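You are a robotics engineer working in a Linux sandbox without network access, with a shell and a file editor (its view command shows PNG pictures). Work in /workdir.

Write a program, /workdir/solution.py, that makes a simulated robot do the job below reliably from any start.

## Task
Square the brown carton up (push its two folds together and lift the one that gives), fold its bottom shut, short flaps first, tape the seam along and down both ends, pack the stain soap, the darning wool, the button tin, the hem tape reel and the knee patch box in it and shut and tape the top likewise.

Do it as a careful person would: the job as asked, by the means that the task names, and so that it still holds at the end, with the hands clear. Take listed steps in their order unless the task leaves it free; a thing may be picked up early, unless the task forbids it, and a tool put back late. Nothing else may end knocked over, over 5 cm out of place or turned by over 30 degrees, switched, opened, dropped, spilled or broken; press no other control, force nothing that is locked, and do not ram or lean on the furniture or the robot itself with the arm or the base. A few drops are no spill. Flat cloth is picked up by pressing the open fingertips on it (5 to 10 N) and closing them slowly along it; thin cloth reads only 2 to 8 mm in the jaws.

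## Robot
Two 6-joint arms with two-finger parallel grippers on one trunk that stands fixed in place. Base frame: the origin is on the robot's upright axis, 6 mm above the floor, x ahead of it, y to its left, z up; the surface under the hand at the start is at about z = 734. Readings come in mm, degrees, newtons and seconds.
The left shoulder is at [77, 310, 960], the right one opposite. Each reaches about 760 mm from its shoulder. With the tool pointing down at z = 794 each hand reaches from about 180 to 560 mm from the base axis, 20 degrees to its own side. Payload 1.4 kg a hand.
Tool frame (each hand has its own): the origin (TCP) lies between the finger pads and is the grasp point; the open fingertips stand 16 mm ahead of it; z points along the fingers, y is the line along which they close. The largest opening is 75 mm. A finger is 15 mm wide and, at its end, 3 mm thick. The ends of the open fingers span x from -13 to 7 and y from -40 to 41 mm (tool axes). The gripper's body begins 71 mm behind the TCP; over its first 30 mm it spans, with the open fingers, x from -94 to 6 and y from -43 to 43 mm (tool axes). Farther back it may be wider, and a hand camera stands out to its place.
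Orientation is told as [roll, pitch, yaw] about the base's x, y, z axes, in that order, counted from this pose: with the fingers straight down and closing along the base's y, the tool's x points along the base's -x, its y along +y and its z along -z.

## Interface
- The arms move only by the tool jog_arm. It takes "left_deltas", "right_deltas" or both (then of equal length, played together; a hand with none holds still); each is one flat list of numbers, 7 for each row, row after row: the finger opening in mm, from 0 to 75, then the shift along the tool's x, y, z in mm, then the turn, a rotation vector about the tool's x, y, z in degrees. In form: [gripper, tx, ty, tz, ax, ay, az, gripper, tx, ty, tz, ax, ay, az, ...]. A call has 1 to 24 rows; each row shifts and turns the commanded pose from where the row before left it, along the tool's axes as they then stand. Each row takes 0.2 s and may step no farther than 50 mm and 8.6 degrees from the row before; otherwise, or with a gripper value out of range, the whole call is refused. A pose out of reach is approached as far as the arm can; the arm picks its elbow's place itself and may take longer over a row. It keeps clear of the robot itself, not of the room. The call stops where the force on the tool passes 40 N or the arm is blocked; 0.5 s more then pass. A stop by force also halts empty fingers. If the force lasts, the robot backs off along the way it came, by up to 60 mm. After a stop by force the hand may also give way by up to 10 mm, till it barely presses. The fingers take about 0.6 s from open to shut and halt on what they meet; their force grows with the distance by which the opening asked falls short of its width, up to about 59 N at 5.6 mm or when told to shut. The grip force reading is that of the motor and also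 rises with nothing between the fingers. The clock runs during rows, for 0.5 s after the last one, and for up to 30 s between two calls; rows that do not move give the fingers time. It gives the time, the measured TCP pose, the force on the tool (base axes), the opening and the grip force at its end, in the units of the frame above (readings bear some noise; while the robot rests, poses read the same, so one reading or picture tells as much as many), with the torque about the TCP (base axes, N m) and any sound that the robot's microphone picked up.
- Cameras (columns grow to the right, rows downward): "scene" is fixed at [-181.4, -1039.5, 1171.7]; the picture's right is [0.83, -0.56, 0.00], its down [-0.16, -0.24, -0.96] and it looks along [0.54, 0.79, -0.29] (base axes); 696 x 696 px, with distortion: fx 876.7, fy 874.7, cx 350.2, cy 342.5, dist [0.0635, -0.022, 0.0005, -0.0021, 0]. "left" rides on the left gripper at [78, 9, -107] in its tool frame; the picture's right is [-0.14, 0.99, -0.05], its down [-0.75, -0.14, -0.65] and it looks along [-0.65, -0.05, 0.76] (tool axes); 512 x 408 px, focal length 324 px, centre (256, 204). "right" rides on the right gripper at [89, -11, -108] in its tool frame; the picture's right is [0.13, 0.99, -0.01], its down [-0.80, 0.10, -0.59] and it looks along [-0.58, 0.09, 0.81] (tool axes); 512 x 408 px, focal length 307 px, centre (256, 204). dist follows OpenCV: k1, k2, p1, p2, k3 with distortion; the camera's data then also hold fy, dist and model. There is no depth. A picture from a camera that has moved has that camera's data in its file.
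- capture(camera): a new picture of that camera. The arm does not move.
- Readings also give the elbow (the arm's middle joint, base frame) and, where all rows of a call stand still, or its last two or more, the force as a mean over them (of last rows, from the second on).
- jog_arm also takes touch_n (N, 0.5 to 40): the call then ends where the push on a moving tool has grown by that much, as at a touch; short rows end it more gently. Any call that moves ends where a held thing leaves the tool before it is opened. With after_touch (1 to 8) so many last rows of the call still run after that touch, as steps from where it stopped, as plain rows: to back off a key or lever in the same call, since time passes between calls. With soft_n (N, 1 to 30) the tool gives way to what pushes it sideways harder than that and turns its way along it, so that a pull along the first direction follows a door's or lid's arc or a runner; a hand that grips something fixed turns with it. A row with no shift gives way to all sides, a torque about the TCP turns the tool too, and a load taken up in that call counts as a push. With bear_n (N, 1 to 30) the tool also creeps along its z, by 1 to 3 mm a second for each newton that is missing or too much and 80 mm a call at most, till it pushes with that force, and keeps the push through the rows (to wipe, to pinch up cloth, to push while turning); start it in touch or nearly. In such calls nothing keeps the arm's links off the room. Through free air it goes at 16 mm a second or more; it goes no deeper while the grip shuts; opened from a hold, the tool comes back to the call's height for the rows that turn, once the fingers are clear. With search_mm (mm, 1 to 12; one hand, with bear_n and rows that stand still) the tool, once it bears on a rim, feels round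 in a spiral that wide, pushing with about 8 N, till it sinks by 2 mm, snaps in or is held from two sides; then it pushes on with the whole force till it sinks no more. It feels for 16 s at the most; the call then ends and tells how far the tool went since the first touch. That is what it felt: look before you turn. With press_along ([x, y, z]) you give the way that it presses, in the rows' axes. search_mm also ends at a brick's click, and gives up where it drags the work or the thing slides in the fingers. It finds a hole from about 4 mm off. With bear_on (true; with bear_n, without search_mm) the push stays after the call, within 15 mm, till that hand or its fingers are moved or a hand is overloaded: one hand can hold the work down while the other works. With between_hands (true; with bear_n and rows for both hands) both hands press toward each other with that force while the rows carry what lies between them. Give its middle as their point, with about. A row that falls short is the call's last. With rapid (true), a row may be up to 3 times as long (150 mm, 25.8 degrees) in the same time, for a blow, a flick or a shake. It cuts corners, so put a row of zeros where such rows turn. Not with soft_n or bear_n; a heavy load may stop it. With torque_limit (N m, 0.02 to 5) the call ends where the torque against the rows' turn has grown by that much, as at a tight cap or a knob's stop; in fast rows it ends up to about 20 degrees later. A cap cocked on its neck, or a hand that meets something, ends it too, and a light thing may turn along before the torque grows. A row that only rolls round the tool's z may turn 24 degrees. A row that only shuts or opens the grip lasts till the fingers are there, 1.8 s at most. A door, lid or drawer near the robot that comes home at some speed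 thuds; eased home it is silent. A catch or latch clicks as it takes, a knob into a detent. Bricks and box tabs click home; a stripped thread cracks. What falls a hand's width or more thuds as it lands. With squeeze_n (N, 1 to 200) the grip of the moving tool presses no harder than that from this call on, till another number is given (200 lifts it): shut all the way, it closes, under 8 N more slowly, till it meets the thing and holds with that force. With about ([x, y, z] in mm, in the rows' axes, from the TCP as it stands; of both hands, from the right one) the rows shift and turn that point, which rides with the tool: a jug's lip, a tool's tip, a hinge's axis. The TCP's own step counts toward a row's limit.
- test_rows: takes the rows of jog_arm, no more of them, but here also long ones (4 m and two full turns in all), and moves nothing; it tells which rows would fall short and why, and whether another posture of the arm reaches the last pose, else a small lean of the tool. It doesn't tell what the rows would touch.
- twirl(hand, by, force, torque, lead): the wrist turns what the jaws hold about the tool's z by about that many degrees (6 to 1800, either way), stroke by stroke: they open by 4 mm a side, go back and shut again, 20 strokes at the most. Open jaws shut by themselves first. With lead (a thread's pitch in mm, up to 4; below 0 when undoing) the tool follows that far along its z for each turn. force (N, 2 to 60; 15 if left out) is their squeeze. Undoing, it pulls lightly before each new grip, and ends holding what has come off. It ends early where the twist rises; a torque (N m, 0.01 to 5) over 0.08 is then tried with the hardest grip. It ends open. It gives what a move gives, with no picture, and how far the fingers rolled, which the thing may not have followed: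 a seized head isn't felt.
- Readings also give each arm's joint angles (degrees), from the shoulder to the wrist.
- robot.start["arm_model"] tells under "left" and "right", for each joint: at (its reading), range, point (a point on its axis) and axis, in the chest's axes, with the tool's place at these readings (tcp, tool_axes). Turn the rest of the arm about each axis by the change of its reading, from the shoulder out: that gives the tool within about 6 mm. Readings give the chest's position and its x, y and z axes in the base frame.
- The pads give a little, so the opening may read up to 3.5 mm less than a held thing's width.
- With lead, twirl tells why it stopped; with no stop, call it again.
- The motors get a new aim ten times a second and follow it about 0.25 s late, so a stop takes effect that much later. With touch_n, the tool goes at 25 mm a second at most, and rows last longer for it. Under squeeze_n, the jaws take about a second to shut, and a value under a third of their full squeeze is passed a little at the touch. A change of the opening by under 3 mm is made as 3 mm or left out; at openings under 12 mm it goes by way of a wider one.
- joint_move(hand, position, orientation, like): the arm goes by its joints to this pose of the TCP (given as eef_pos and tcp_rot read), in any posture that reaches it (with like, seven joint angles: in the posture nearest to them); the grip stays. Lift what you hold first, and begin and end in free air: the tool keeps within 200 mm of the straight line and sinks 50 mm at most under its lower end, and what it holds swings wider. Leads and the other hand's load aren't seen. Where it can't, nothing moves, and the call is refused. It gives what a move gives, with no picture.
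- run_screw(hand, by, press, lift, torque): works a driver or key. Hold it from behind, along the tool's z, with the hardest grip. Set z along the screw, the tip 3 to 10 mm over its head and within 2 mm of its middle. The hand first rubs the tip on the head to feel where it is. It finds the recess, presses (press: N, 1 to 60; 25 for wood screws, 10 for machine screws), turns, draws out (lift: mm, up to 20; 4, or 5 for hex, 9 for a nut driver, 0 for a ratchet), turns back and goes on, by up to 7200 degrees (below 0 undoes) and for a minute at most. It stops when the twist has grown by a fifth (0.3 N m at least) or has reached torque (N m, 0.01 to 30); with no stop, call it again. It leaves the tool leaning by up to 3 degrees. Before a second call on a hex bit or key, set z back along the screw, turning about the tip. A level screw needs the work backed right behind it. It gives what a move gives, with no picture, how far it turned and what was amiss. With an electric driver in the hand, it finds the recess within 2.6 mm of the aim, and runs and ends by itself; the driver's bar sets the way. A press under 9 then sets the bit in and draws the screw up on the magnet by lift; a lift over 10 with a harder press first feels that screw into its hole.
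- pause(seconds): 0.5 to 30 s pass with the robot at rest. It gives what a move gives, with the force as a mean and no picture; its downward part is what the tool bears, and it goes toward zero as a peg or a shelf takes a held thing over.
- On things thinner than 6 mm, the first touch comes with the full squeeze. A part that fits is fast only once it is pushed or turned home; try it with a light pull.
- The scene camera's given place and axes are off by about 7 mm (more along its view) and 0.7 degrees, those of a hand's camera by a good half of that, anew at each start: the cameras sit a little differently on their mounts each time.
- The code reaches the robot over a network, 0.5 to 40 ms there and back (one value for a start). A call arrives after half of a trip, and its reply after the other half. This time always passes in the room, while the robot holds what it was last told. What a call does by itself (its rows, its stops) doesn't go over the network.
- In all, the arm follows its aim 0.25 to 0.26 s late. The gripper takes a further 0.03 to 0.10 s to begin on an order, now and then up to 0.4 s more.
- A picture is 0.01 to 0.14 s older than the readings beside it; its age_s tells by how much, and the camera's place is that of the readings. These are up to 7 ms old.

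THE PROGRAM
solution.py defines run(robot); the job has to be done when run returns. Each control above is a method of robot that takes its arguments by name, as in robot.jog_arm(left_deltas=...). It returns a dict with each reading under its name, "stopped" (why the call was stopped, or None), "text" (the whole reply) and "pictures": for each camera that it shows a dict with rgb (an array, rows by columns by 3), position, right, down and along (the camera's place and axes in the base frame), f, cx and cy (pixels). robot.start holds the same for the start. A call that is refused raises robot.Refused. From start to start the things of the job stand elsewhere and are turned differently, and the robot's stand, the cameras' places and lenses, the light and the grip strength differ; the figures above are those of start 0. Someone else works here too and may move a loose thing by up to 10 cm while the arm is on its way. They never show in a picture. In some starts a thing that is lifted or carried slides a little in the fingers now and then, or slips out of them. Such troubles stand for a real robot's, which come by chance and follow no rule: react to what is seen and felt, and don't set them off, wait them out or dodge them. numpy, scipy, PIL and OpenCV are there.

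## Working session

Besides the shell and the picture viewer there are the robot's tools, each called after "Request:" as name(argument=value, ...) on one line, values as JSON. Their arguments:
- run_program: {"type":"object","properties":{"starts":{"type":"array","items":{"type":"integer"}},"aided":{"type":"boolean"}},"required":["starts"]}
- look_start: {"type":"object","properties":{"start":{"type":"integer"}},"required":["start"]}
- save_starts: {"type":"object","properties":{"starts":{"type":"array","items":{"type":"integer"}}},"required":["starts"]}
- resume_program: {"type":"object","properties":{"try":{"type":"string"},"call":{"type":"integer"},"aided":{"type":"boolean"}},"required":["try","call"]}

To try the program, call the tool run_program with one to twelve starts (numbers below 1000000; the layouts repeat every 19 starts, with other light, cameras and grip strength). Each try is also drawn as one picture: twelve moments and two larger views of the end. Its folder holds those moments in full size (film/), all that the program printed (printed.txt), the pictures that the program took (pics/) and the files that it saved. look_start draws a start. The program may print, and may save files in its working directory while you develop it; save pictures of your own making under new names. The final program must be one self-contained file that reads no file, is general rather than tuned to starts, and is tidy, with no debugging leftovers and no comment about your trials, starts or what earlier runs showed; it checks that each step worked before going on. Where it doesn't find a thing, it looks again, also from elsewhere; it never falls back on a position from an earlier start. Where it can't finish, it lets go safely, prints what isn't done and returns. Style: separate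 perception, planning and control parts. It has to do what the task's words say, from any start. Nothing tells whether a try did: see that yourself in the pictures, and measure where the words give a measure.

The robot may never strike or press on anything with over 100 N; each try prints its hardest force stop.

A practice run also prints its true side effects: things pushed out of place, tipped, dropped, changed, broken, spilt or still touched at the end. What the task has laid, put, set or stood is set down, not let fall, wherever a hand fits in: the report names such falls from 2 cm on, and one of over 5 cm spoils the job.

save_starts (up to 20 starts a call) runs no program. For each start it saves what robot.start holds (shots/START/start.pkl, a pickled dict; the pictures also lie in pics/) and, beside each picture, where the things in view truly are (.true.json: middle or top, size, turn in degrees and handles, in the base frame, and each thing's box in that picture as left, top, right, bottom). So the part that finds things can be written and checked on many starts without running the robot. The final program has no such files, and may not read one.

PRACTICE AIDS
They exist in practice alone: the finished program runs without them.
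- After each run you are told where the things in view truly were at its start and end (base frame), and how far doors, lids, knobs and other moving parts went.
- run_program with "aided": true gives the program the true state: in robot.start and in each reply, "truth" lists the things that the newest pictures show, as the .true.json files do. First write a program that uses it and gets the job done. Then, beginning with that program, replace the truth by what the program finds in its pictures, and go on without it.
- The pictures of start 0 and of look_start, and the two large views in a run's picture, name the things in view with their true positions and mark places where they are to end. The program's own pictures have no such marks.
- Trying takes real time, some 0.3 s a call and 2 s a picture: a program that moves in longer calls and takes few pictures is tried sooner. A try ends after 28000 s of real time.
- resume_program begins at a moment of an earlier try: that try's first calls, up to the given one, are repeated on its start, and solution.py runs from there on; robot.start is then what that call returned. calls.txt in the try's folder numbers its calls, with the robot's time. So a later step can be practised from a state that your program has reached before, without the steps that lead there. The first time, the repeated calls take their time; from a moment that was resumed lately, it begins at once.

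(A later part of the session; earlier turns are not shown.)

```bash
cd /workdir; ls; wc -l src/*.py
```

```text
dev
log.txt
old
pics
runs
shots
solution.py
src
start0
view
   173 src/00_head.py
   103 src/10_arm.py
   185 src/20_things.py
   158 src/30_cameras.py
   184 src/35_fitting.py
   140 src/40_finding.py
    73 src/50_paths.py
   548 src/55_plans.py
   216 src/70_control.py
   179 src/75_bench.py
   232 src/80_carton.py
   154 src/82_things.py
    87 src/90_job.py
  2432 total
```

```bash
cd /workdir; cat src/80_carton.py src/82_things.py src/90_job.py
```

```text
# ============================================================== control: working the carton

def fading(push, *shares):
    return push * vec(*shares)[:, None]


def pin_the_lower_layer(bench, ledge):
    """From the table, bring the left fingertips up to the upper layer's edge and down on the strip under it."""
    left, table = bench.left, bench.left.tip[2]
    low = table - bench.scene.carton.left_fold[2, 3]
    height = low + 6.5
    for _ in range(4):
        bench.move('left', ledge(vec(-135, -129), height), push=0 * Z, rows=2, rest=1)
        bench.move('left', ledge(-116, height + .7 * np.clip(left.miss[2], -5, 5)), rows=4)
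        bench.move('left', ledge(-116, low + 3), push=-4 * Z, rows=4)
        on_top, before_it = left.tip[2] > table + 7, norm(left.miss[:2]) > 10
        if not (on_top or before_it):
            bench.move('left', push=-13 * Z, rows=5)
            return
        height += -2 if on_top else 3
        bench.move('left', ledge(vec(-120, -135), low + 15), push=0 * Z, rows=2)
    raise Trouble('the lower layer was not caught')


def lift_the_fold(bench):
    """Pin the lower layer, push the right fold toward the left one and lift it, so that the carton stays ajar."""
    scene, left, right = bench.scene, bench.left, bench.right
    ledge, ramp, fold = plan_ledge(scene), plan_lift(scene), scene.carton.left_fold
    across, ajar = axis(fold, 'x'), over(scene.carton.corner, 5)
    bench.approach(scene.carton.lying(fold, 18), right=(ramp(0, 10, 30), WIDE_FORK), left=(ledge(-136, 25), 0))
    left.point, right.point = LEDGE_CORNER, OUTER_TIP
    bench.play({'left': Move(ledge(-136, 0), push=-2 * Z), 'right': Move(ramp(0, 10, -2), push=-2 * Z)}, pace=6, rest=1)
    right_low = right.tip[2] - fold[2, 3] - 1.5
    pin_the_lower_layer(bench, ledge)
    pinned = left.tip[2]
    bench.move('right', ramp(ajar, -3, right_low + 4.5), push=-across, pace=4)
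    bench.play({'left': Move(push=3 * across - 13 * Z), 'right': Move(ramp(ajar, -6, right_low + 3), push=-5.5 * across)},
               rows=4)
    lift = 0
    for corner in np.maximum((3, 8, 14, 21, 29, 38, 47), ajar + 3):
        inward = np.interp(corner, (30, 58), (5.5, 4.5)) * across
        lift = np.clip(lift + .3 * right.miss[2] + (corner < 15), -2, 4)
        bench.play({'left': Move(push=.6 * inward - 13 * Z),
                    'right': Move(ramp(corner, -6, right_low), push=lift * Z - inward)}, pace=6, rows=3)
        if norm(right.miss) > 28 or left.tip[2] > pinned + 6:
            break
    bench.wait(3)
    bench.move('right', ramp(corner * vec(.83, .66, .5, .35), -6), push=fading(right.push, .6, .3, 0, 0), pace=6)
    bench.move('left', push=-2 * Z, rows=3)
    bench.move('right', ramp(.35 * corner, 16, 6))
    bench.move('left', ledge(vec(-132, -138), vec(9, 30)), push=0 * Z)


def push_the_folds_together(bench):
    """Open the carton well past square, so that it springs back to square."""
    scene, left, right = bench.scene, bench.left, bench.right
    on_left, on_right, fold, squared = plan_squaring(scene)
    ajar = scene.carton.corner
    bench.approach(squared, right=(on_right(ajar, 33, 30), FORK), left=(on_left(ajar, 0, 30), 0))
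    right.point = INNER_TIP
    bench.play({'left': Move(on_left(ajar), push=-2 * Z), 'right': Move(on_right(ajar, 33), push=-.5 * Z)}, pace=6)
    low = -left.miss[2]

    def push(corner, left_push, right_push):
        bench.play({'left': Move(on_left(corner, 0, low), push=left_push),
                    'right': Move(on_right(corner), push=right_push)}, pace=6, rows=3)

    across = axis(fold(ajar), 'x')
    push(ajar, across - 2 * Z, -2 * across - .7 * Z)
    left_bias = right_bias = 0 * Z
    for corner in (ajar + 6, ajar + 13, *np.arange(108, ajar + 19, -11.5)[::-1]):
        slope = WIDTH * sin(corner) / (LENGTH - 15 + WIDTH * cos(corner))
        turning = min((corner - ajar) / 4, np.interp(corner, (25, 100), (2.6, 4.2)))
        squeeze, across = turning / (sin(corner) - slope * cos(corner)), axis(fold(corner), 'x')
        backing, planted = squeeze * (1 - .3 * slope) - right_bias @ across, corner < PLANTED_TO + 6
        push(corner, backing * across - 2 * planted * Z + left_bias, right_bias - squeeze * (across + slope * Z))
        if max(norm(left.miss), norm(right.miss)) > 40:
            raise Trouble('the folds did not give')
        if not planted:
            left_bias = left_bias + .5 * left.spring(left.miss)
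        right_bias = right_bias + .5 * right.spring(right.miss)

    def onward(corner):
        return Z * cos(corner) - across * sin(corner)

    def bearing_down(corner, turning):
        return (Z + .2 * across) * np.clip(turning / ((Z + .2 * across) @ onward(corner)), -12, 0)

    turning = right.push @ onward(corner)
    push(corner, 0 * Z, bearing_down(corner, turning))
    scene.carton = scene.carton.lying(fold(corner), corner)
    bench.move('left', way_out(bench.space('left'), left.aim, -axis(left.aim, 'z'), (30, 30)))
    bench.park('left')
    for corner in (116, 124, 132, 138):
        bench.move('right', on_right(corner), push=bearing_down(corner, max(turning, 2)), pace=6, rows=3)
        turning += .1 * right.miss @ onward(corner)
    bench.move('right', on_right(np.linspace(125, 75, 6)), push=fading(right.push, .85, .7, .5, .2, 0, 0), pace=6)
    bench.move('right', on_right(75, 10, 30))


def open_the_carton(bench):
    act = lift_the_fold if bench.scene.carton.corner < 14 else push_the_folds_together
    act(bench)


def stand_the_carton_up(bench):
    way_in, poses, stood = plan_standing(bench.scene)
    bench.approach(stood, right=(way_in[0], 60))
    bench.move('right', np.r_[way_in[1:], poses[:1]], rest=1)
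    bench.pinch('right')
    bench.move('right', poses[1:], rows=3)
    bench.unpinch('right', 40)
    bench.scene.carton = stood
    bench.move('right', way_out(bench.space('right'), poses[-1], Z, (25, 30)), pace=8)


def slide_the_carton(bench, x, y, yaw):
    way_in, poses, slid = plan_slide(bench.scene, x, y, yaw)
    bench.approach(slid, right=(way_in[0], 40))
    bench.move('right', way_in[1], pace=8)
    bench.pinch('right')
    bench.move('right', poses[1:], pace=12, rest=2)
    bench.unpinch('right', 40)
    bench.move('right', poses[-1] @ inv(way_in[1]) @ way_in[0])


def fold_a_short_flap(bench, k):
    """Bend it in a pinch, then press it on, always downward, so that the carton does not slide."""
    carton, right = bench.scene.carton, bench.right
    tool, first = plan_fold(bench.scene, k), min(carton.upper[k], PINCHED_TO)

    def down(angle):
        outward = np.interp(angle, (20, 48, 57, 90, 130), (0, .33, .22, 0, -.25))
        return -Z - outward[..., None] * axis(carton.wall(k), 'y')

    bench.approach(replace(carton.folded([k], 82), corner=90), right=(tool(first, 30), 40))
    bench.move('right', tool(first), pace=8)
    bench.pinch('right')
    angles = np.linspace(first, PINCHED_TO, 6)[1:]
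    bench.move('right', tool(angles), push=fading(down(angles), 3, 4, 5, 6, 7), pace=6, rest=1)
    angles = np.linspace(PINCHED_TO + 1, PRESSED_TO, 13)
    bench.move('right', tool(angles[0]), fold_gap(angles[0]), rest=2)
    right.pinching = False
    for angle in angles[1:]:
        bench.move('right', tool(angle), fold_gap(angle), np.clip(.7 - right.force[2], 5, 11) * down(angle),
                   pace=12, rows=2)
        if norm(right.miss) > 24:
            break
    bench.wait(8)
    back = tool(angle - vec(15, 30, 45), turned_as=angle)
    bench.move('right', np.r_[back, shift(20 * Z) @ back[-1:]], push=fading(right.push, .55, .2, 0, 0), pace=6)


def crease_a_short_flap(bench, k):
    """Squeeze it toward its wall, so that it stays down and lets the long flaps pass."""
    carton, tool = bench.scene.carton, plan_tuck(bench.scene, k)
    angles = np.linspace(carton.upper[k], 135, 4)
    bench.approach(carton.folded([k], 90), right=(tool(angles[0], 25), 75))
    bench.move('right', tool(angles), tuck_gap(angles), fading(-Z, 0, 2, 3, 3.5), pace=6, rest=1)
    if norm(bench.right.miss) < 20:
        bench.move('right', opening=tuck_gap(TUCKED_TO), push=-2.5 * Z, rows=4, squeeze_n=14)
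        bench.wait(5)
        bench.move('right', opening=tuck_gap(135), rows=2)
    angles = vec(115, 95, 85)
    bench.move('right', tool(angles, vec(0, 0, 30)), tuck_gap(angles), fading(-Z, 1, 0, 0), pace=8)


def break_a_long_crease(bench, k):
    """Bend a long flap in a pinch; unbroken, its crease is so stiff that a push would shift the carton."""
    carton, tool = bench.scene.carton, plan_breaking(bench.scene, k)
    angles = np.linspace(carton.upper[k], BROKEN_AT, 6)
    down = -Z - np.outer(np.interp(angles[1:], (20, BROKEN_AT), (0, .2)), axis(carton.wall(k), 'y'))
    bench.approach(carton.folded([k], BROKEN_REST), right=(tool(angles[0], 40), 40))
    bench.move('right', tool(angles[0]), pace=8)
    bench.pinch('right')
    bench.move('right', tool(angles[1:]), push=fading(down, 5, 7, 8, 8, 8), pace=6, rest=10)
    bench.move('right', tool(np.linspace(BROKEN_AT, BROKEN_REST, 4)[1:]), push=fading(-Z, 5, 2, 0), pace=6)
    bench.unpinch('right', 30)
    bench.move('right', tool(BROKEN_REST, 40))


def fold_the_long_flaps(bench):
    """Push both in at once, so that the pushes balance."""
    carton = bench.scene.carton
    flaps = side_flaps(carton)
    tools = {hand: plan_long_flap(bench.scene, hand) for hand in reversed(HANDS)}
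    first = {hand: carton.upper[k] for hand, k in flaps.items()}

    def bending(hand, angle):
        return -np.interp(angle - first[hand], (0, 26), (0, 6)) * axis(carton.flap(flaps[hand], angle), 'y')

    bench.approach(carton.folded(LONG, 48), **{hand: (tool(first[hand], 25), 0) for hand, tool in tools.items()})
    bench.play({hand: Move(tool(first[hand])) for hand, tool in tools.items()}, pace=6)
    reached = dict(first)
    for share in np.linspace(.1, 1, 10):
        moves = {}
        for hand, arm in bench.arms.items():
            angle = first[hand] + share * (88 - first[hand])
            push = arm.push + .7 * arm.spring(arm.miss) + bending(hand, angle) - bending(hand, reached[hand])
            moves[hand], reached[hand] = Move(tools[hand](angle), push=at_most(push, 13)), angle
        bench.play(moves, pace=4, rows=2)
        if max(norm(arm.miss) for arm in bench.arms.values()) > 35:
            raise Trouble('the long flaps jam')
    bench.wait(6)
    bench.play({hand: Move(tool(vec(70, 55, 45, 40), vec(0, 0, 0, 20)), push=fading(bench.arms[hand].push, .5, 0, 0, 0))
                for hand, tool in tools.items()}, pace=6)


def turn_the_carton_over(bench):
    """Lift it between the fingertips of both hands and roll them till its closed end is down."""
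    course, tools, upturned = plan_turning_over(bench.scene)
    bias, last = {hand: 0 * Z for hand in HANDS}, len(course) - 1

    def hold(k, squeeze, lift=0, off=0, **timing):
        across = axis(course[k], 'y')
        bench.play({hand: Move(tools[hand](k, off), push=lift * Z - side * squeeze * across + bias[hand])
                    for hand, side in zip(HANDS, (1, -1))}, **timing)
        for hand, arm in bench.arms.items():
            back = arm.spring(arm.miss - across * (arm.miss @ across))
            bias[hand] = at_most(.7 * bias[hand] + .3 * (back - across * (back @ across)), squeeze / 4 + .01)

    bench.approach(upturned, **{hand: (tools[hand](0, 25), 0) for hand in reversed(HANDS)})
    hold(0, 1, pace=6)
    hold(0, 7.5, rows=5)
    for k in range(1, last):
        hold(k, 7.5, .5, pace=7)
        if norm(bench.left.tip - bench.right.tip) < WIDTH - 10:
            raise Trouble('the carton slipped')
    hold(last, 7, -1, pace=6)
    hold(last, 3, -2, rows=5)
    hold(last, 0, rows=4)
    hold(last, 0, off=25, pace=6)
# ============================================================== control: taking and laying down

def take(bench, thing, pick):
    arm = bench.arms[pick.hand]
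    bench.go(arm.hand, pick.way[-1], wide_opening(thing))
    bench.glance(thing, arm.hand)
    bench.move(arm.hand, pick.way[-2::-1], pace=8, rest=1)
    bench.move(arm.hand, push=at_most(arm.spring(arm.miss), 3), rows=2)
    if arm.miss[2] < -9 or norm(arm.miss[:2]) > 10:
        raise Trouble(f'the fingers did not get round the {thing.name}')
    bench.move(arm.hand, opening=0, push=0 * Z, rows=4, rest=4, squeeze_n=thing.squeeze)
    if abs(arm.gap - thing.width) > 7:
        bench.move(arm.hand, opening=wide_opening(thing), rows=3)
        raise Trouble(f'the fingers missed the {thing.name}')
    arm.held = thing.moved(shift(place(inv(arm.pose) @ arm.aim) * (1 - Y)) @ inv(pick.grip))
    for share in (.5, 1):
        arm.weight = share * thing.weight
        bench.move(arm.hand, between(*pick.way[:2], share / 4), rows=2)
    bench.move(arm.hand, pick.way[1:])


def lay_down(bench, arm, way, opening):
    """Follow the way backward till the held thing bears on what lies under it, let go and come out again."""
    bench.go(arm.hand, way[-1])
    bench.move(arm.hand, way[-2:0:-1], pace=8)
    steady = at_most(arm.spring(arm.miss * (1 - Z)), 2) * (1 - Z)
    bench.move(arm.hand, way[0], push=steady, pace=5)
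    arm.weight = 0
    bench.move(arm.hand, push=steady - 3.5 * Z, rows=3, rest=1)
    if arm.miss[2] < -18:
        arm.weight = arm.held.weight
        bench.move(arm.hand, way[1:], push=0 * Z)
        raise Trouble(f'the {arm.held.name} met something on its way down')
    bench.scene.things[arm.held.name] = arm.held.moved(level(arm.load.pose))
    bench.move(arm.hand, shift(-arm.miss * Z) @ way[0], push=steady, rows=2)
    arm.held = None
    bench.move(arm.hand, opening=opening, rows=1, rest=4)
    bench.move(arm.hand, way[1:], push=0 * Z, pace=8)


def put_back(bench, arm):
    """Lay what a hand holds where it was taken from."""
    for _ in range(3):
        if arm.held:
            try:
                bench.check_grip(arm)
                thing = bench.scene.things[arm.held.name]
                way = plan_way_up(bench.scene, arm.hand, thing, thing.pose @ inv(arm.held.pose))
                lay_down(bench, arm, way, wide_opening(thing))
            except Trouble as trouble:
                print(f'Setback: {trouble}.')
                bench.back_off()


# ============================================================== control: taping

def roll_along(bench, lid, course, bias):
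    """Lead the gun's roller along a course; the bias makes up for what drags it off its way."""
    right, axes = bench.right, lid[:3, :3]
    for roll in course:
        outward = Z if roll.up > 5 else X * np.sign(roll.along)
        drawing = 0 if roll.draw is None else 2.3 * vec(cos(roll.draw), 0, sin(roll.draw))
        bench.move('right', gun_at(lid, roll) @ inv(right.held.pose), push=axes @ (drawing - roll.press * outward) + bias,
                   pace=5, rows=2)
        miss = axes.T @ right.miss
        if roll.press:
            miss -= outward * (miss @ outward)
        bias = at_most(.85 * bias + .6 * right.spring(axes @ miss), 3)
    return bias


def hold_the_long_flaps(bench):
    carton = bench.scene.carton
    tool, opening = plan_straddle(bench.scene)
    angles = np.linspace(min(carton.upper[1], carton.upper[3]), 90, 6)
    shut = carton.folded(range(4), 90)
    bench.approach(shut, left=(tool(angles[0], 25), min(opening(angles[0]) + 15, 75)))
    bench.move('left', tool(angles[0]), pace=6)
    bench.move('left', tool(angles[1:]), opening(angles[1:]), fading(-Z, 3, 6, 9, 12, 14), pace=4, rows=3)
    bench.move('left', push=-19 * Z, rows=3)
    if bench.left.miss[2] < -18:
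        raise Trouble('the long flaps do not lie flat')
    bench.scene.carton, bench.scene.doubts = shut, []


def draw_the_tape(bench):
    """Up the far end, along the seam and down the near end, while the left hand holds the flaps."""
    scene, left, right = bench.scene, bench.left, bench.right
    lid = scene.carton.lid
    bench.go('right', gun_at(lid, READY) @ inv(right.held.pose))
    bench.check_grip(right)
    right.point = apply(right.held.pose, ROLLER)
    bias = roll_along(bench, lid, UP_FAR_END + ONTO_LID, 0 * Z)
    bench.move('left', push=0 * Z, rows=3)
    bench.move('left', shift(15 * (Z + axis(lid, 'x') - axis(lid, 'y'))) @ left.aim, rows=3)
    bench.move('left', shift(18 * Z) @ beside_seam(lid), 0)
    bench.move('left', beside_seam(lid), pace=5)
    bench.move('left', push=-19 * Z, rows=4)
    bias = roll_along(bench, lid, ALONG_SEAM + DOWN_NEAR_END, bias)
    bench.heard = ''
    for roll in CUTTING:
        bias = roll_along(bench, lid, [roll], bias)
        if 'snap' in bench.heard:
            break
    roll_along(bench, lid, [roll._replace(along=142, press=0, draw=None), *AWAY], 0 * Z)
    if 'snap' not in bench.heard:
        raise Trouble('the tape was not heard to part')


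def take_the_gun(bench):
    gun = bench.scene.things[GUN]
    way = plan_way_up(bench.scene, 'right', gun, gun.pose @ GUN_GRIP)
    take(bench, gun, Pick('right', way, GUN_GRIP))


def tape_the_seam(bench):
    """Hold the flaps down, take the gun, tape, and lay the gun back at its place."""
    hold_the_long_flaps(bench)
    try:
        bench.locate(GUN)
        bench.pursue(take_the_gun)
        draw_the_tape(bench)
    finally:
        bench.back_off()
        put_back(bench, bench.right)


# ============================================================== control: packing

def pack(bench, name):
    """Put one of the goods in the carton; the left hand passes it on if the right one cannot reach it."""
    scene, left, right = bench.scene, bench.left, bench.right
    if not right.held:
        thing = bench.locate(name)
        if scene.holds(thing):
            return
        tilt = stowing_tilt(thing)
        pick = plan_pick(scene, 'right', thing, tilt)
        if pick is None:
            pick = plan_pick(scene, 'left', thing)
            if pick is None:
                raise Trouble(f'the {name} is out of reach')
            way = plan_handing_on(scene, thing, pick, tilt)
            take(bench, thing, pick)
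            lay_down(bench, left, way, wide_opening(thing))
            return
        take(bench, thing, pick)
    bench.check_grip(right)
    way = plan_stowing(scene, right.held)
    bench.go('right', way[-1])
    bench.glance(scene.carton, 'right')
    lay_down(bench, right, way, right.held.width + 8)
    with suppress(Trouble):     # the walls may hide it, but it was felt to rest at its place
        bench.locate(name)
# ============================================================== the job

def square_up(bench):
    bench.until(lambda carton: carton.corner > 77, open_the_carton, tries=7)
    bench.until(lambda carton: carton.pose[2, 2] > .9, stand_the_carton_up)


def bring_to(bench, x, y, yaw):
    def there(carton):
        return norm(place(carton.pose)[:2] - (x, y)) < 22 and abs(wrap(heading(carton.pose) - yaw, 180)) < 8
    bench.until(there, slide_the_carton, x, y, yaw)


def fold_shut(bench):
    scene = bench.scene
    for _ in range(3):
        for k in SHORT:
            bring_to(bench, *scene.sideways)
            bench.until(lambda carton, k=k: carton.upper[k] > 60, fold_a_short_flap, k)
        for k in reversed(SHORT):
            bring_to(bench, *scene.sideways)
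            bench.attempt(crease_a_short_flap, k)
            bench.until(lambda carton, k=k: carton.upper[k] > 80, crease_a_short_flap, k)
        bench.until(lambda carton: taping_ease(scene, carton.lid[None])[0] > -1, slide_the_carton,
                    *plan_taping_place(scene), tries=4)
        for k in LONG:
            bench.until(lambda carton, k=k: carton.upper[k] > 17, break_a_long_crease, k)
        bench.attempt(fold_the_long_flaps)
        if min(scene.carton.upper) > 35:
            return
    raise Trouble('the long flaps do not fold')


def tape(bench):
    for _ in range(3):
        drawn = bench.attempt(tape_the_seam)
        if bench.right.held:
            raise Trouble('the gun could not be laid down')
        if drawn and bench.scene.carton.taped:
            return
    raise Trouble('the tape does not hold')


def turn_over(bench):
    scene = bench.scene
    bench.until(lambda carton: carton.pose[2, 2] < -.9, turn_the_carton_over)
    scene.carton = scene.carton.other_end()


def pack_all(bench):
    scene = bench.scene
    bring_to(bench, *scene.sideways)
    for name in GOODS:
        for _ in range(10):
            try:
                pack(bench, name)
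            except Trouble as trouble:
                print(f'Setback: {trouble}.')
                bench.back_off()
            if scene.holds(scene.things[name]):
                break
        else:
            raise Trouble(f'the {name} is not in the carton')
    bench.watch()


STEPS = (('find the things', Bench.survey), ('square the carton up', square_up),
         ('fold the bottom shut', fold_shut), ('tape the bottom', tape), ('turn the carton over', turn_over),
         ('pack the goods', pack_all), ('fold the top shut', fold_shut), ('tape the top', tape))


def run(robot):
    bench = Bench(robot)
    for k, (_, step) in enumerate(STEPS):
        try:
            step(bench)
        except Trouble as trouble:
            print(f"Not done: {', '.join(what for what, _ in STEPS[k:])} ({trouble}).")
            bench.back_off()
            for arm in bench.arms.values():
                put_back(bench, arm)
            break
    else:
        print('The carton is packed and sealed.')
    for hand in HANDS:
        with suppress(Trouble):
            bench.park(hand)
```

```bash
cd /workdir; cat src/00_head.py src/20_things.py
```

```text
"""Square, close, tape, pack and seal a carton with a two-armed robot.

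Units are mm, degrees and newtons. Poses are 4 x 4 matrices in the base frame;
most functions also take stacks of them.
"""
from collections import namedtuple
from contextlib import suppress
from dataclasses import dataclass, replace
from functools import cache, cached_property, partial
from itertools import compress, product

import cv2
import numpy as np
from scipy.spatial.transform import Rotation

# ============================================================== geometry

X, Y, Z = np.eye(3)
inv = np.linalg.inv


def vec(*parts):
    return np.stack(np.broadcast_arrays(*parts), -1).astype(float)


def norm(v):
    return np.linalg.norm(v, axis=-1)


def unit(v):
    return v / norm(v)[..., None]


def cos(angle):
    return np.cos(np.radians(angle))


def sin(angle):
    return np.sin(np.radians(angle))


def atan2(y, x):
    return np.degrees(np.arctan2(y, x))


def acos(x):
    return np.degrees(np.arccos(np.clip(x, -1, 1)))


def wrap(angle, period=360):
    return (angle + period / 2) % period - period / 2


def shift(*v):
    """Pose that shifts by a vector, or by x, y, z."""
    v = np.asarray(v[0], float) if len(v) == 1 else vec(*v)
    pose = np.tile(np.eye(4), v.shape[:-1] + (1, 1))
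    pose[..., :3, 3] = v
    return pose


def turn(axis, angle):
    """Pose that turns about the axis 'x', 'y' or 'z'."""
    i, j = {'x': (1, 2), 'y': (2, 0), 'z': (0, 1)}[axis]
    pose = np.tile(np.eye(4), np.shape(angle) + (1, 1))
    pose[..., i, i] = pose[..., j, j] = cos(angle)
    pose[..., j, i] = sin(angle)
    pose[..., i, j] = -pose[..., j, i]
    return pose


def spin(rotvec):
    """Pose that turns by a rotation vector."""
    rotvec = np.array(rotvec, float)
    pose = np.tile(np.eye(4), rotvec.shape[:-1] + (1, 1))
    axes = Rotation.from_rotvec(rotvec.reshape(-1, 3), degrees=True).as_matrix()
    pose[..., :3, :3] = axes.reshape(rotvec.shape + (3,))
    return pose


def rotvec_of(pose):
    axes = np.array(pose[..., :3, :3]).reshape(-1, 3, 3)
    return Rotation.from_matrix(axes).as_rotvec(degrees=True).reshape(pose.shape[:-2] + (3,))


def frame(origin, z, x):
    """Pose with its z along z and its x as near to x as can be."""
    origin, z, x = np.broadcast_arrays(origin, z, x)
    z = unit(z)
    y = unit(np.cross(z, x))
    pose = shift(origin)
    pose[..., :3, :3] = np.stack([np.cross(y, z), y, z], -1)
    return pose


def place(pose):
    return pose[..., :3, 3]


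def axis(pose, name):
    return pose[..., :3, 'xyz'.index(name)]


def heading(pose):
    return atan2(pose[..., 1, 0], pose[..., 0, 0])


def apply(pose, points):
    """One point, or rows of points, carried from the pose's frame into the outer one."""
    points = np.asarray(points, float)
    if points.ndim == 1:
        return pose[..., :3, :3] @ points + place(pose)
    return points @ np.swapaxes(pose[..., :3, :3], -1, -2) + pose[..., None, :3, 3]


def between(a, b, s):
    """Poses at the fractions s of the straight way from a to b."""
    s = np.asarray(s, float)[..., None]
    return shift(s * (place(b) - place(a))) @ a @ spin(s * rotvec_of(inv(a) @ b))


def level(pose, height=None):
    """The pose without its lean, at its own height or another."""
    return shift(*place(pose)[:2], pose[2, 3] if height is None else height) @ turn('z', heading(pose))


def over(value, limit):
    return np.maximum(value - limit, 0)


def at_most(v, size):
    return v * size / max(norm(v), size)


Block = namedtuple('Block', 'pose half paint drum', defaults=(None, False))
CORNERS = np.array(list(product((-1, 1), repeat=3)))


def corners_of(blocks):
    return np.concatenate([apply(block.pose, CORNERS * block.half) for block in blocks], -2)


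def block_distance(points, blocks):
    """Signed distance from each point to the nearest block; a drum is round about its z."""
    x, y, z = np.ascontiguousarray(np.moveaxis(points, -1, 0), np.float32)
    nearest = np.full(x.shape, np.inf, np.float32)
    for pose, half, _, drum in blocks:
        back = np.moveaxis(np.float32(inv(pose)), (-2, -1), (0, 1))[..., None]
        u, v, w = (np.abs(a * x + b * y + c * z + d) for a, b, c, d in back[:3])
        if drum:
            u, v = np.sqrt(u * u + v * v), 0 * v
        u, v, w = u - float(half[0]), v - float(half[1]), w - float(half[2])
        outside = np.sqrt(over(u, 0)**2 + over(v, 0)**2 + over(w, 0)**2)
        nearest = np.minimum(nearest, outside + np.minimum(np.maximum(np.maximum(u, v), w), 0))
    return nearest


def best_of(score, spread, start=0, rounds=8, count=120):
    """Parameters with the highest score, and that score, by a narrowing random search."""
    rng = np.random.default_rng(0)
    spread = np.array(spread, float)
    kept = np.atleast_2d(start + 0 * spread)
    for k in range(rounds):
        size = count * (3 if k == 0 else 1)
        trials = kept[rng.integers(len(kept), size=size)] + rng.normal(size=(size, len(spread))) * spread * .62**k
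        trials = np.r_[kept, trials]
        scores = score(trials)
        kept = trials[np.argsort(-scores)[:rounds + 1 - k]]
    return kept[0], scores.max()


class Trouble(Exception):
    """A step that could not be done."""
# ============================================================== model: things

LENGTH, WIDTH, HEIGHT, FLAP, BOARD = 220, 150, 101.4, 75, 3.5
SHORT, LONG = (0, 2), (1, 3)
CARTON, GUN, TRAY = 'carton', 'tape gun', 'tray'


@dataclass(frozen=True)
class Carton:
    """Frame at the middle of the walls, x along the long ones, z toward the end being worked on.

    Walls 0 to 3 face +x, +y, -x, -y. A flap's angle is 0 in line with its wall and 90 when shut.
    """
    pose: np.ndarray
    corner: float = 90.0
    upper: tuple = (0, 0, 0, 0)
    lower: tuple = (0, 0, 0, 0)
    taped: bool = False
    name = CARTON

    def wall(self, k):
        """Frame in the middle of a wall: y outward, z as the carton's."""
        side = WIDTH / 2 * vec(cos(self.corner), sin(self.corner), 0)
        own = shift(side) if k % 2 else shift(LENGTH / 2, 0, 0) @ turn('z', self.corner - 180)
        return self.pose @ turn('z', 180 * (k // 2)) @ own @ shift(0, BOARD / 2, 0)

    def flap(self, k, angle=None, lower=False):
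        """Frame on the middle of a flap's crease: y out of its outer face, z toward its free edge."""
        if angle is None:
            angle = (self.lower if lower else self.upper)[k]
        rise = HEIGHT / 2 - (0 if k % 2 else 4)
        return self.wall(k) @ turn('y', 180 * lower) @ shift(0, 0, rise) @ turn('x', angle)

    def wall_block(self, k):
        half = vec(LENGTH, BOARD, HEIGHT) / 2 if k % 2 else vec(WIDTH, BOARD, HEIGHT - 8) / 2
        return Block(self.wall(k), half, 'card')

    def flap_block(self, k, angle=None, lower=False):
        return Block(self.flap(k, angle, lower) @ shift(0, 0, FLAP / 2),
                     vec((LENGTH if k % 2 else WIDTH) / 2 - 3, BOARD / 2, FLAP / 2), 'card')

    def blocks(self, without=()):
        return ([self.wall_block(k) for k in range(4)]
                + [self.flap_block(k, lower=True) for k in range(4)]
                + [self.flap_block(k) for k in range(4) if k not in without])

    def folded(self, flaps, angle):
        return replace(self, upper=tuple(angle if k in flaps else a for k, a in enumerate(self.upper)))

    @property
    def shut(self):
        """Only tape keeps the long flaps this far down."""
        return min(self.upper[k] for k in LONG) > 78

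    def moved(self, pose):
        return replace(self, pose=pose)

    def other_end(self):
        """The same carton, told from its other end."""
        def mirrored(angles):
            return angles[2], angles[1], angles[0], angles[3]
        return Carton(self.pose @ turn('y', 180), 180 - self.corner, mirrored(self.lower), mirrored(self.upper))

    @property
    def left_fold(self):
        """While it lies on its side: frame under the left fold, x to the right fold, z up."""
        along, up = LENGTH / 2 + WIDTH / 2 * cos(self.corner), BOARD + WIDTH / 2 * sin(self.corner)
        return self.pose @ turn('x', -90) @ shift(-along, 0, -up)

    def lying(self, left_fold, corner):
        carton = replace(self, pose=np.eye(4), corner=corner)
        return carton.moved(left_fold @ inv(carton.left_fold))

    @property
    def lid(self):
        """Frame on the middle of the shut long flaps, x along the seam toward the robot."""
        return self.pose @ shift(0, 0, (HEIGHT + BOARD) / 2) @ turn('z', 180 * (self.pose[..., 0, 0] > 0))


# The tape gun lies on its side: x runs from the handle to the roller, z up.
HANDLE, ROLL, ROLLER = vec(-93.5, -17.2, 0), vec(38.5, 7.5, 0), vec(141.5, -50.5, 0)
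ROLLER_RADIUS = 12
GOODS = ('stain soap', 'darning wool', 'button tin', 'hem tape reel', 'knee patch box')
SHAPES = {
    GUN: [Block(shift(HANDLE), vec(60, 9.5, 16), 'red'), Block(shift(ROLL), vec(54, 54, 23), 'tape', True),
          Block(shift(ROLL), vec(37, 37, 24), 'red', True), Block(shift(ROLLER), vec(12, 12, 26), None, True),
          Block(shift(118, -32, 0), vec(20, 14, 29))],
    TRAY: [Block(np.eye(4), vec(145, 95, 3), 'wood')],
    'stain soap': [Block(np.eye(4), vec(75, 45, 28) / 2, 'yellow')],
    'darning wool': [Block(np.eye(4), vec(80, 50, 40) / 2, 'purple')],
    'button tin': [Block(np.eye(4), vec(54, 54, 27) / 2, 'teal', True)],
    'hem tape reel': [Block(np.eye(4), vec(50, 50, 28) / 2, 'white', True)],
    'knee patch box': [Block(np.eye(4), vec(70, 45, 22) / 2, 'green')],
}


@dataclass(frozen=True)
class Thing:
    """A rigid thing; the goods are gripped across their y."""
    name: str
    pose: np.ndarray

    @property
    def half(self):
        return np.max([block.half for block in SHAPES[self.name]], 0)

    @property
    def handle(self):
        return place(SHAPES[self.name][0].pose)

    @property
    def round(self):
        return SHAPES[self.name][0].drum

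    @property
    def width(self):
        return 2 * SHAPES[self.name][0].half[1]

    @property
    def weight(self):
        return 4.4 if self.name == GUN else .5

    @property
    def squeeze(self):
        return 200 if self.name == GUN else 22

    def moved(self, pose):
        return replace(self, pose=pose)

    def blocks(self):
        return [block._replace(pose=self.pose @ block.pose) for block in SHAPES[self.name]]

    def balls(self):
        """Balls that roughly fill the thing."""
        balls = []
        for pose, half, _, drum in self.blocks():
            radius = min(half.min(), 14)
            ring = np.arange(0, 360, 60)
            spots = np.r_[vec(cos(ring), sin(ring), 1), vec(sin(ring), cos(ring), -1)] if drum else CORNERS
            centres = apply(pose, np.unique((spots * (half - radius) / 2).round() * 2, axis=0))
            balls += [(*centre, radius) for centre in centres]
        return np.array(balls)


class Scene:
    """Where everything is believed to be, and where the work is done."""

    def __init__(self, floor, carton, things, palette=None):
        self.floor, self.carton, self.things, self.palette = floor, carton, things, palette
        self.doubts = []        # other ways in which the carton may stand, till it is seen again
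        far = max(570, corners_of(carton.blocks())[:, 0].max()) + 70
        self.backdrop = Block(shift(far, 0, floor) @ turn('y', 25) @ shift(200, 0, 0), vec(200, 900, 330))
        tray_side = corners_of(things[TRAY].blocks())[:, 1].min()
        line = min(tray_side - 110, -170)
        self.sideways = 425, min(tray_side - 150, -195), -85
        self.upturned = 445, line, -13

    def blocks(self, without=None):
        """All but the carton."""
        bodies = [thing for name, thing in self.things.items() if name != without] + self.doubts
        return [self.backdrop] + [block for body in bodies for block in body.blocks()]

    def screens(self, without=CARTON):
        """The solid parts that may hide something from a camera."""
        return [block for body in (self.carton, *self.things.values()) for block in body.blocks()
                if block.paint and body.name not in (without, TRAY)]

    def standing(self, carton, x, y, yaw):
        """The carton upright on the table at that place."""
        carton = carton.moved(shift(x, y, 0) @ turn('z', yaw))
        return carton.moved(shift(0, 0, self.floor - corners_of(carton.blocks())[:, 2].min()) @ carton.pose)

    def resting(self, thing):
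        """The thing level on the table, or on the tray, the carton's bottom or packed goods if it is over them."""
        def within(body, half):
            return (np.abs(apply(inv(level(body.pose)), place(thing.pose)))[:2] < half[:2]).all()

        tray = self.things[TRAY]
        rise = 2 * max(tray.half[2] * within(tray, tray.half), BOARD * within(self.carton, vec(LENGTH, WIDTH) / 2))
        tops = [other.pose[2, 3] + other.half[2] for other in self.things.values()
                if other.name != thing.name and self.holds(other) and within(other, other.half + 14)]
        return thing.moved(level(thing.pose, max([self.floor + rise, *tops]) + thing.half[2]))

    def holds(self, thing):
        return (np.abs(apply(inv(self.carton.pose), place(thing.pose))) < vec(LENGTH, WIDTH, HEIGHT) / 2).all()
```

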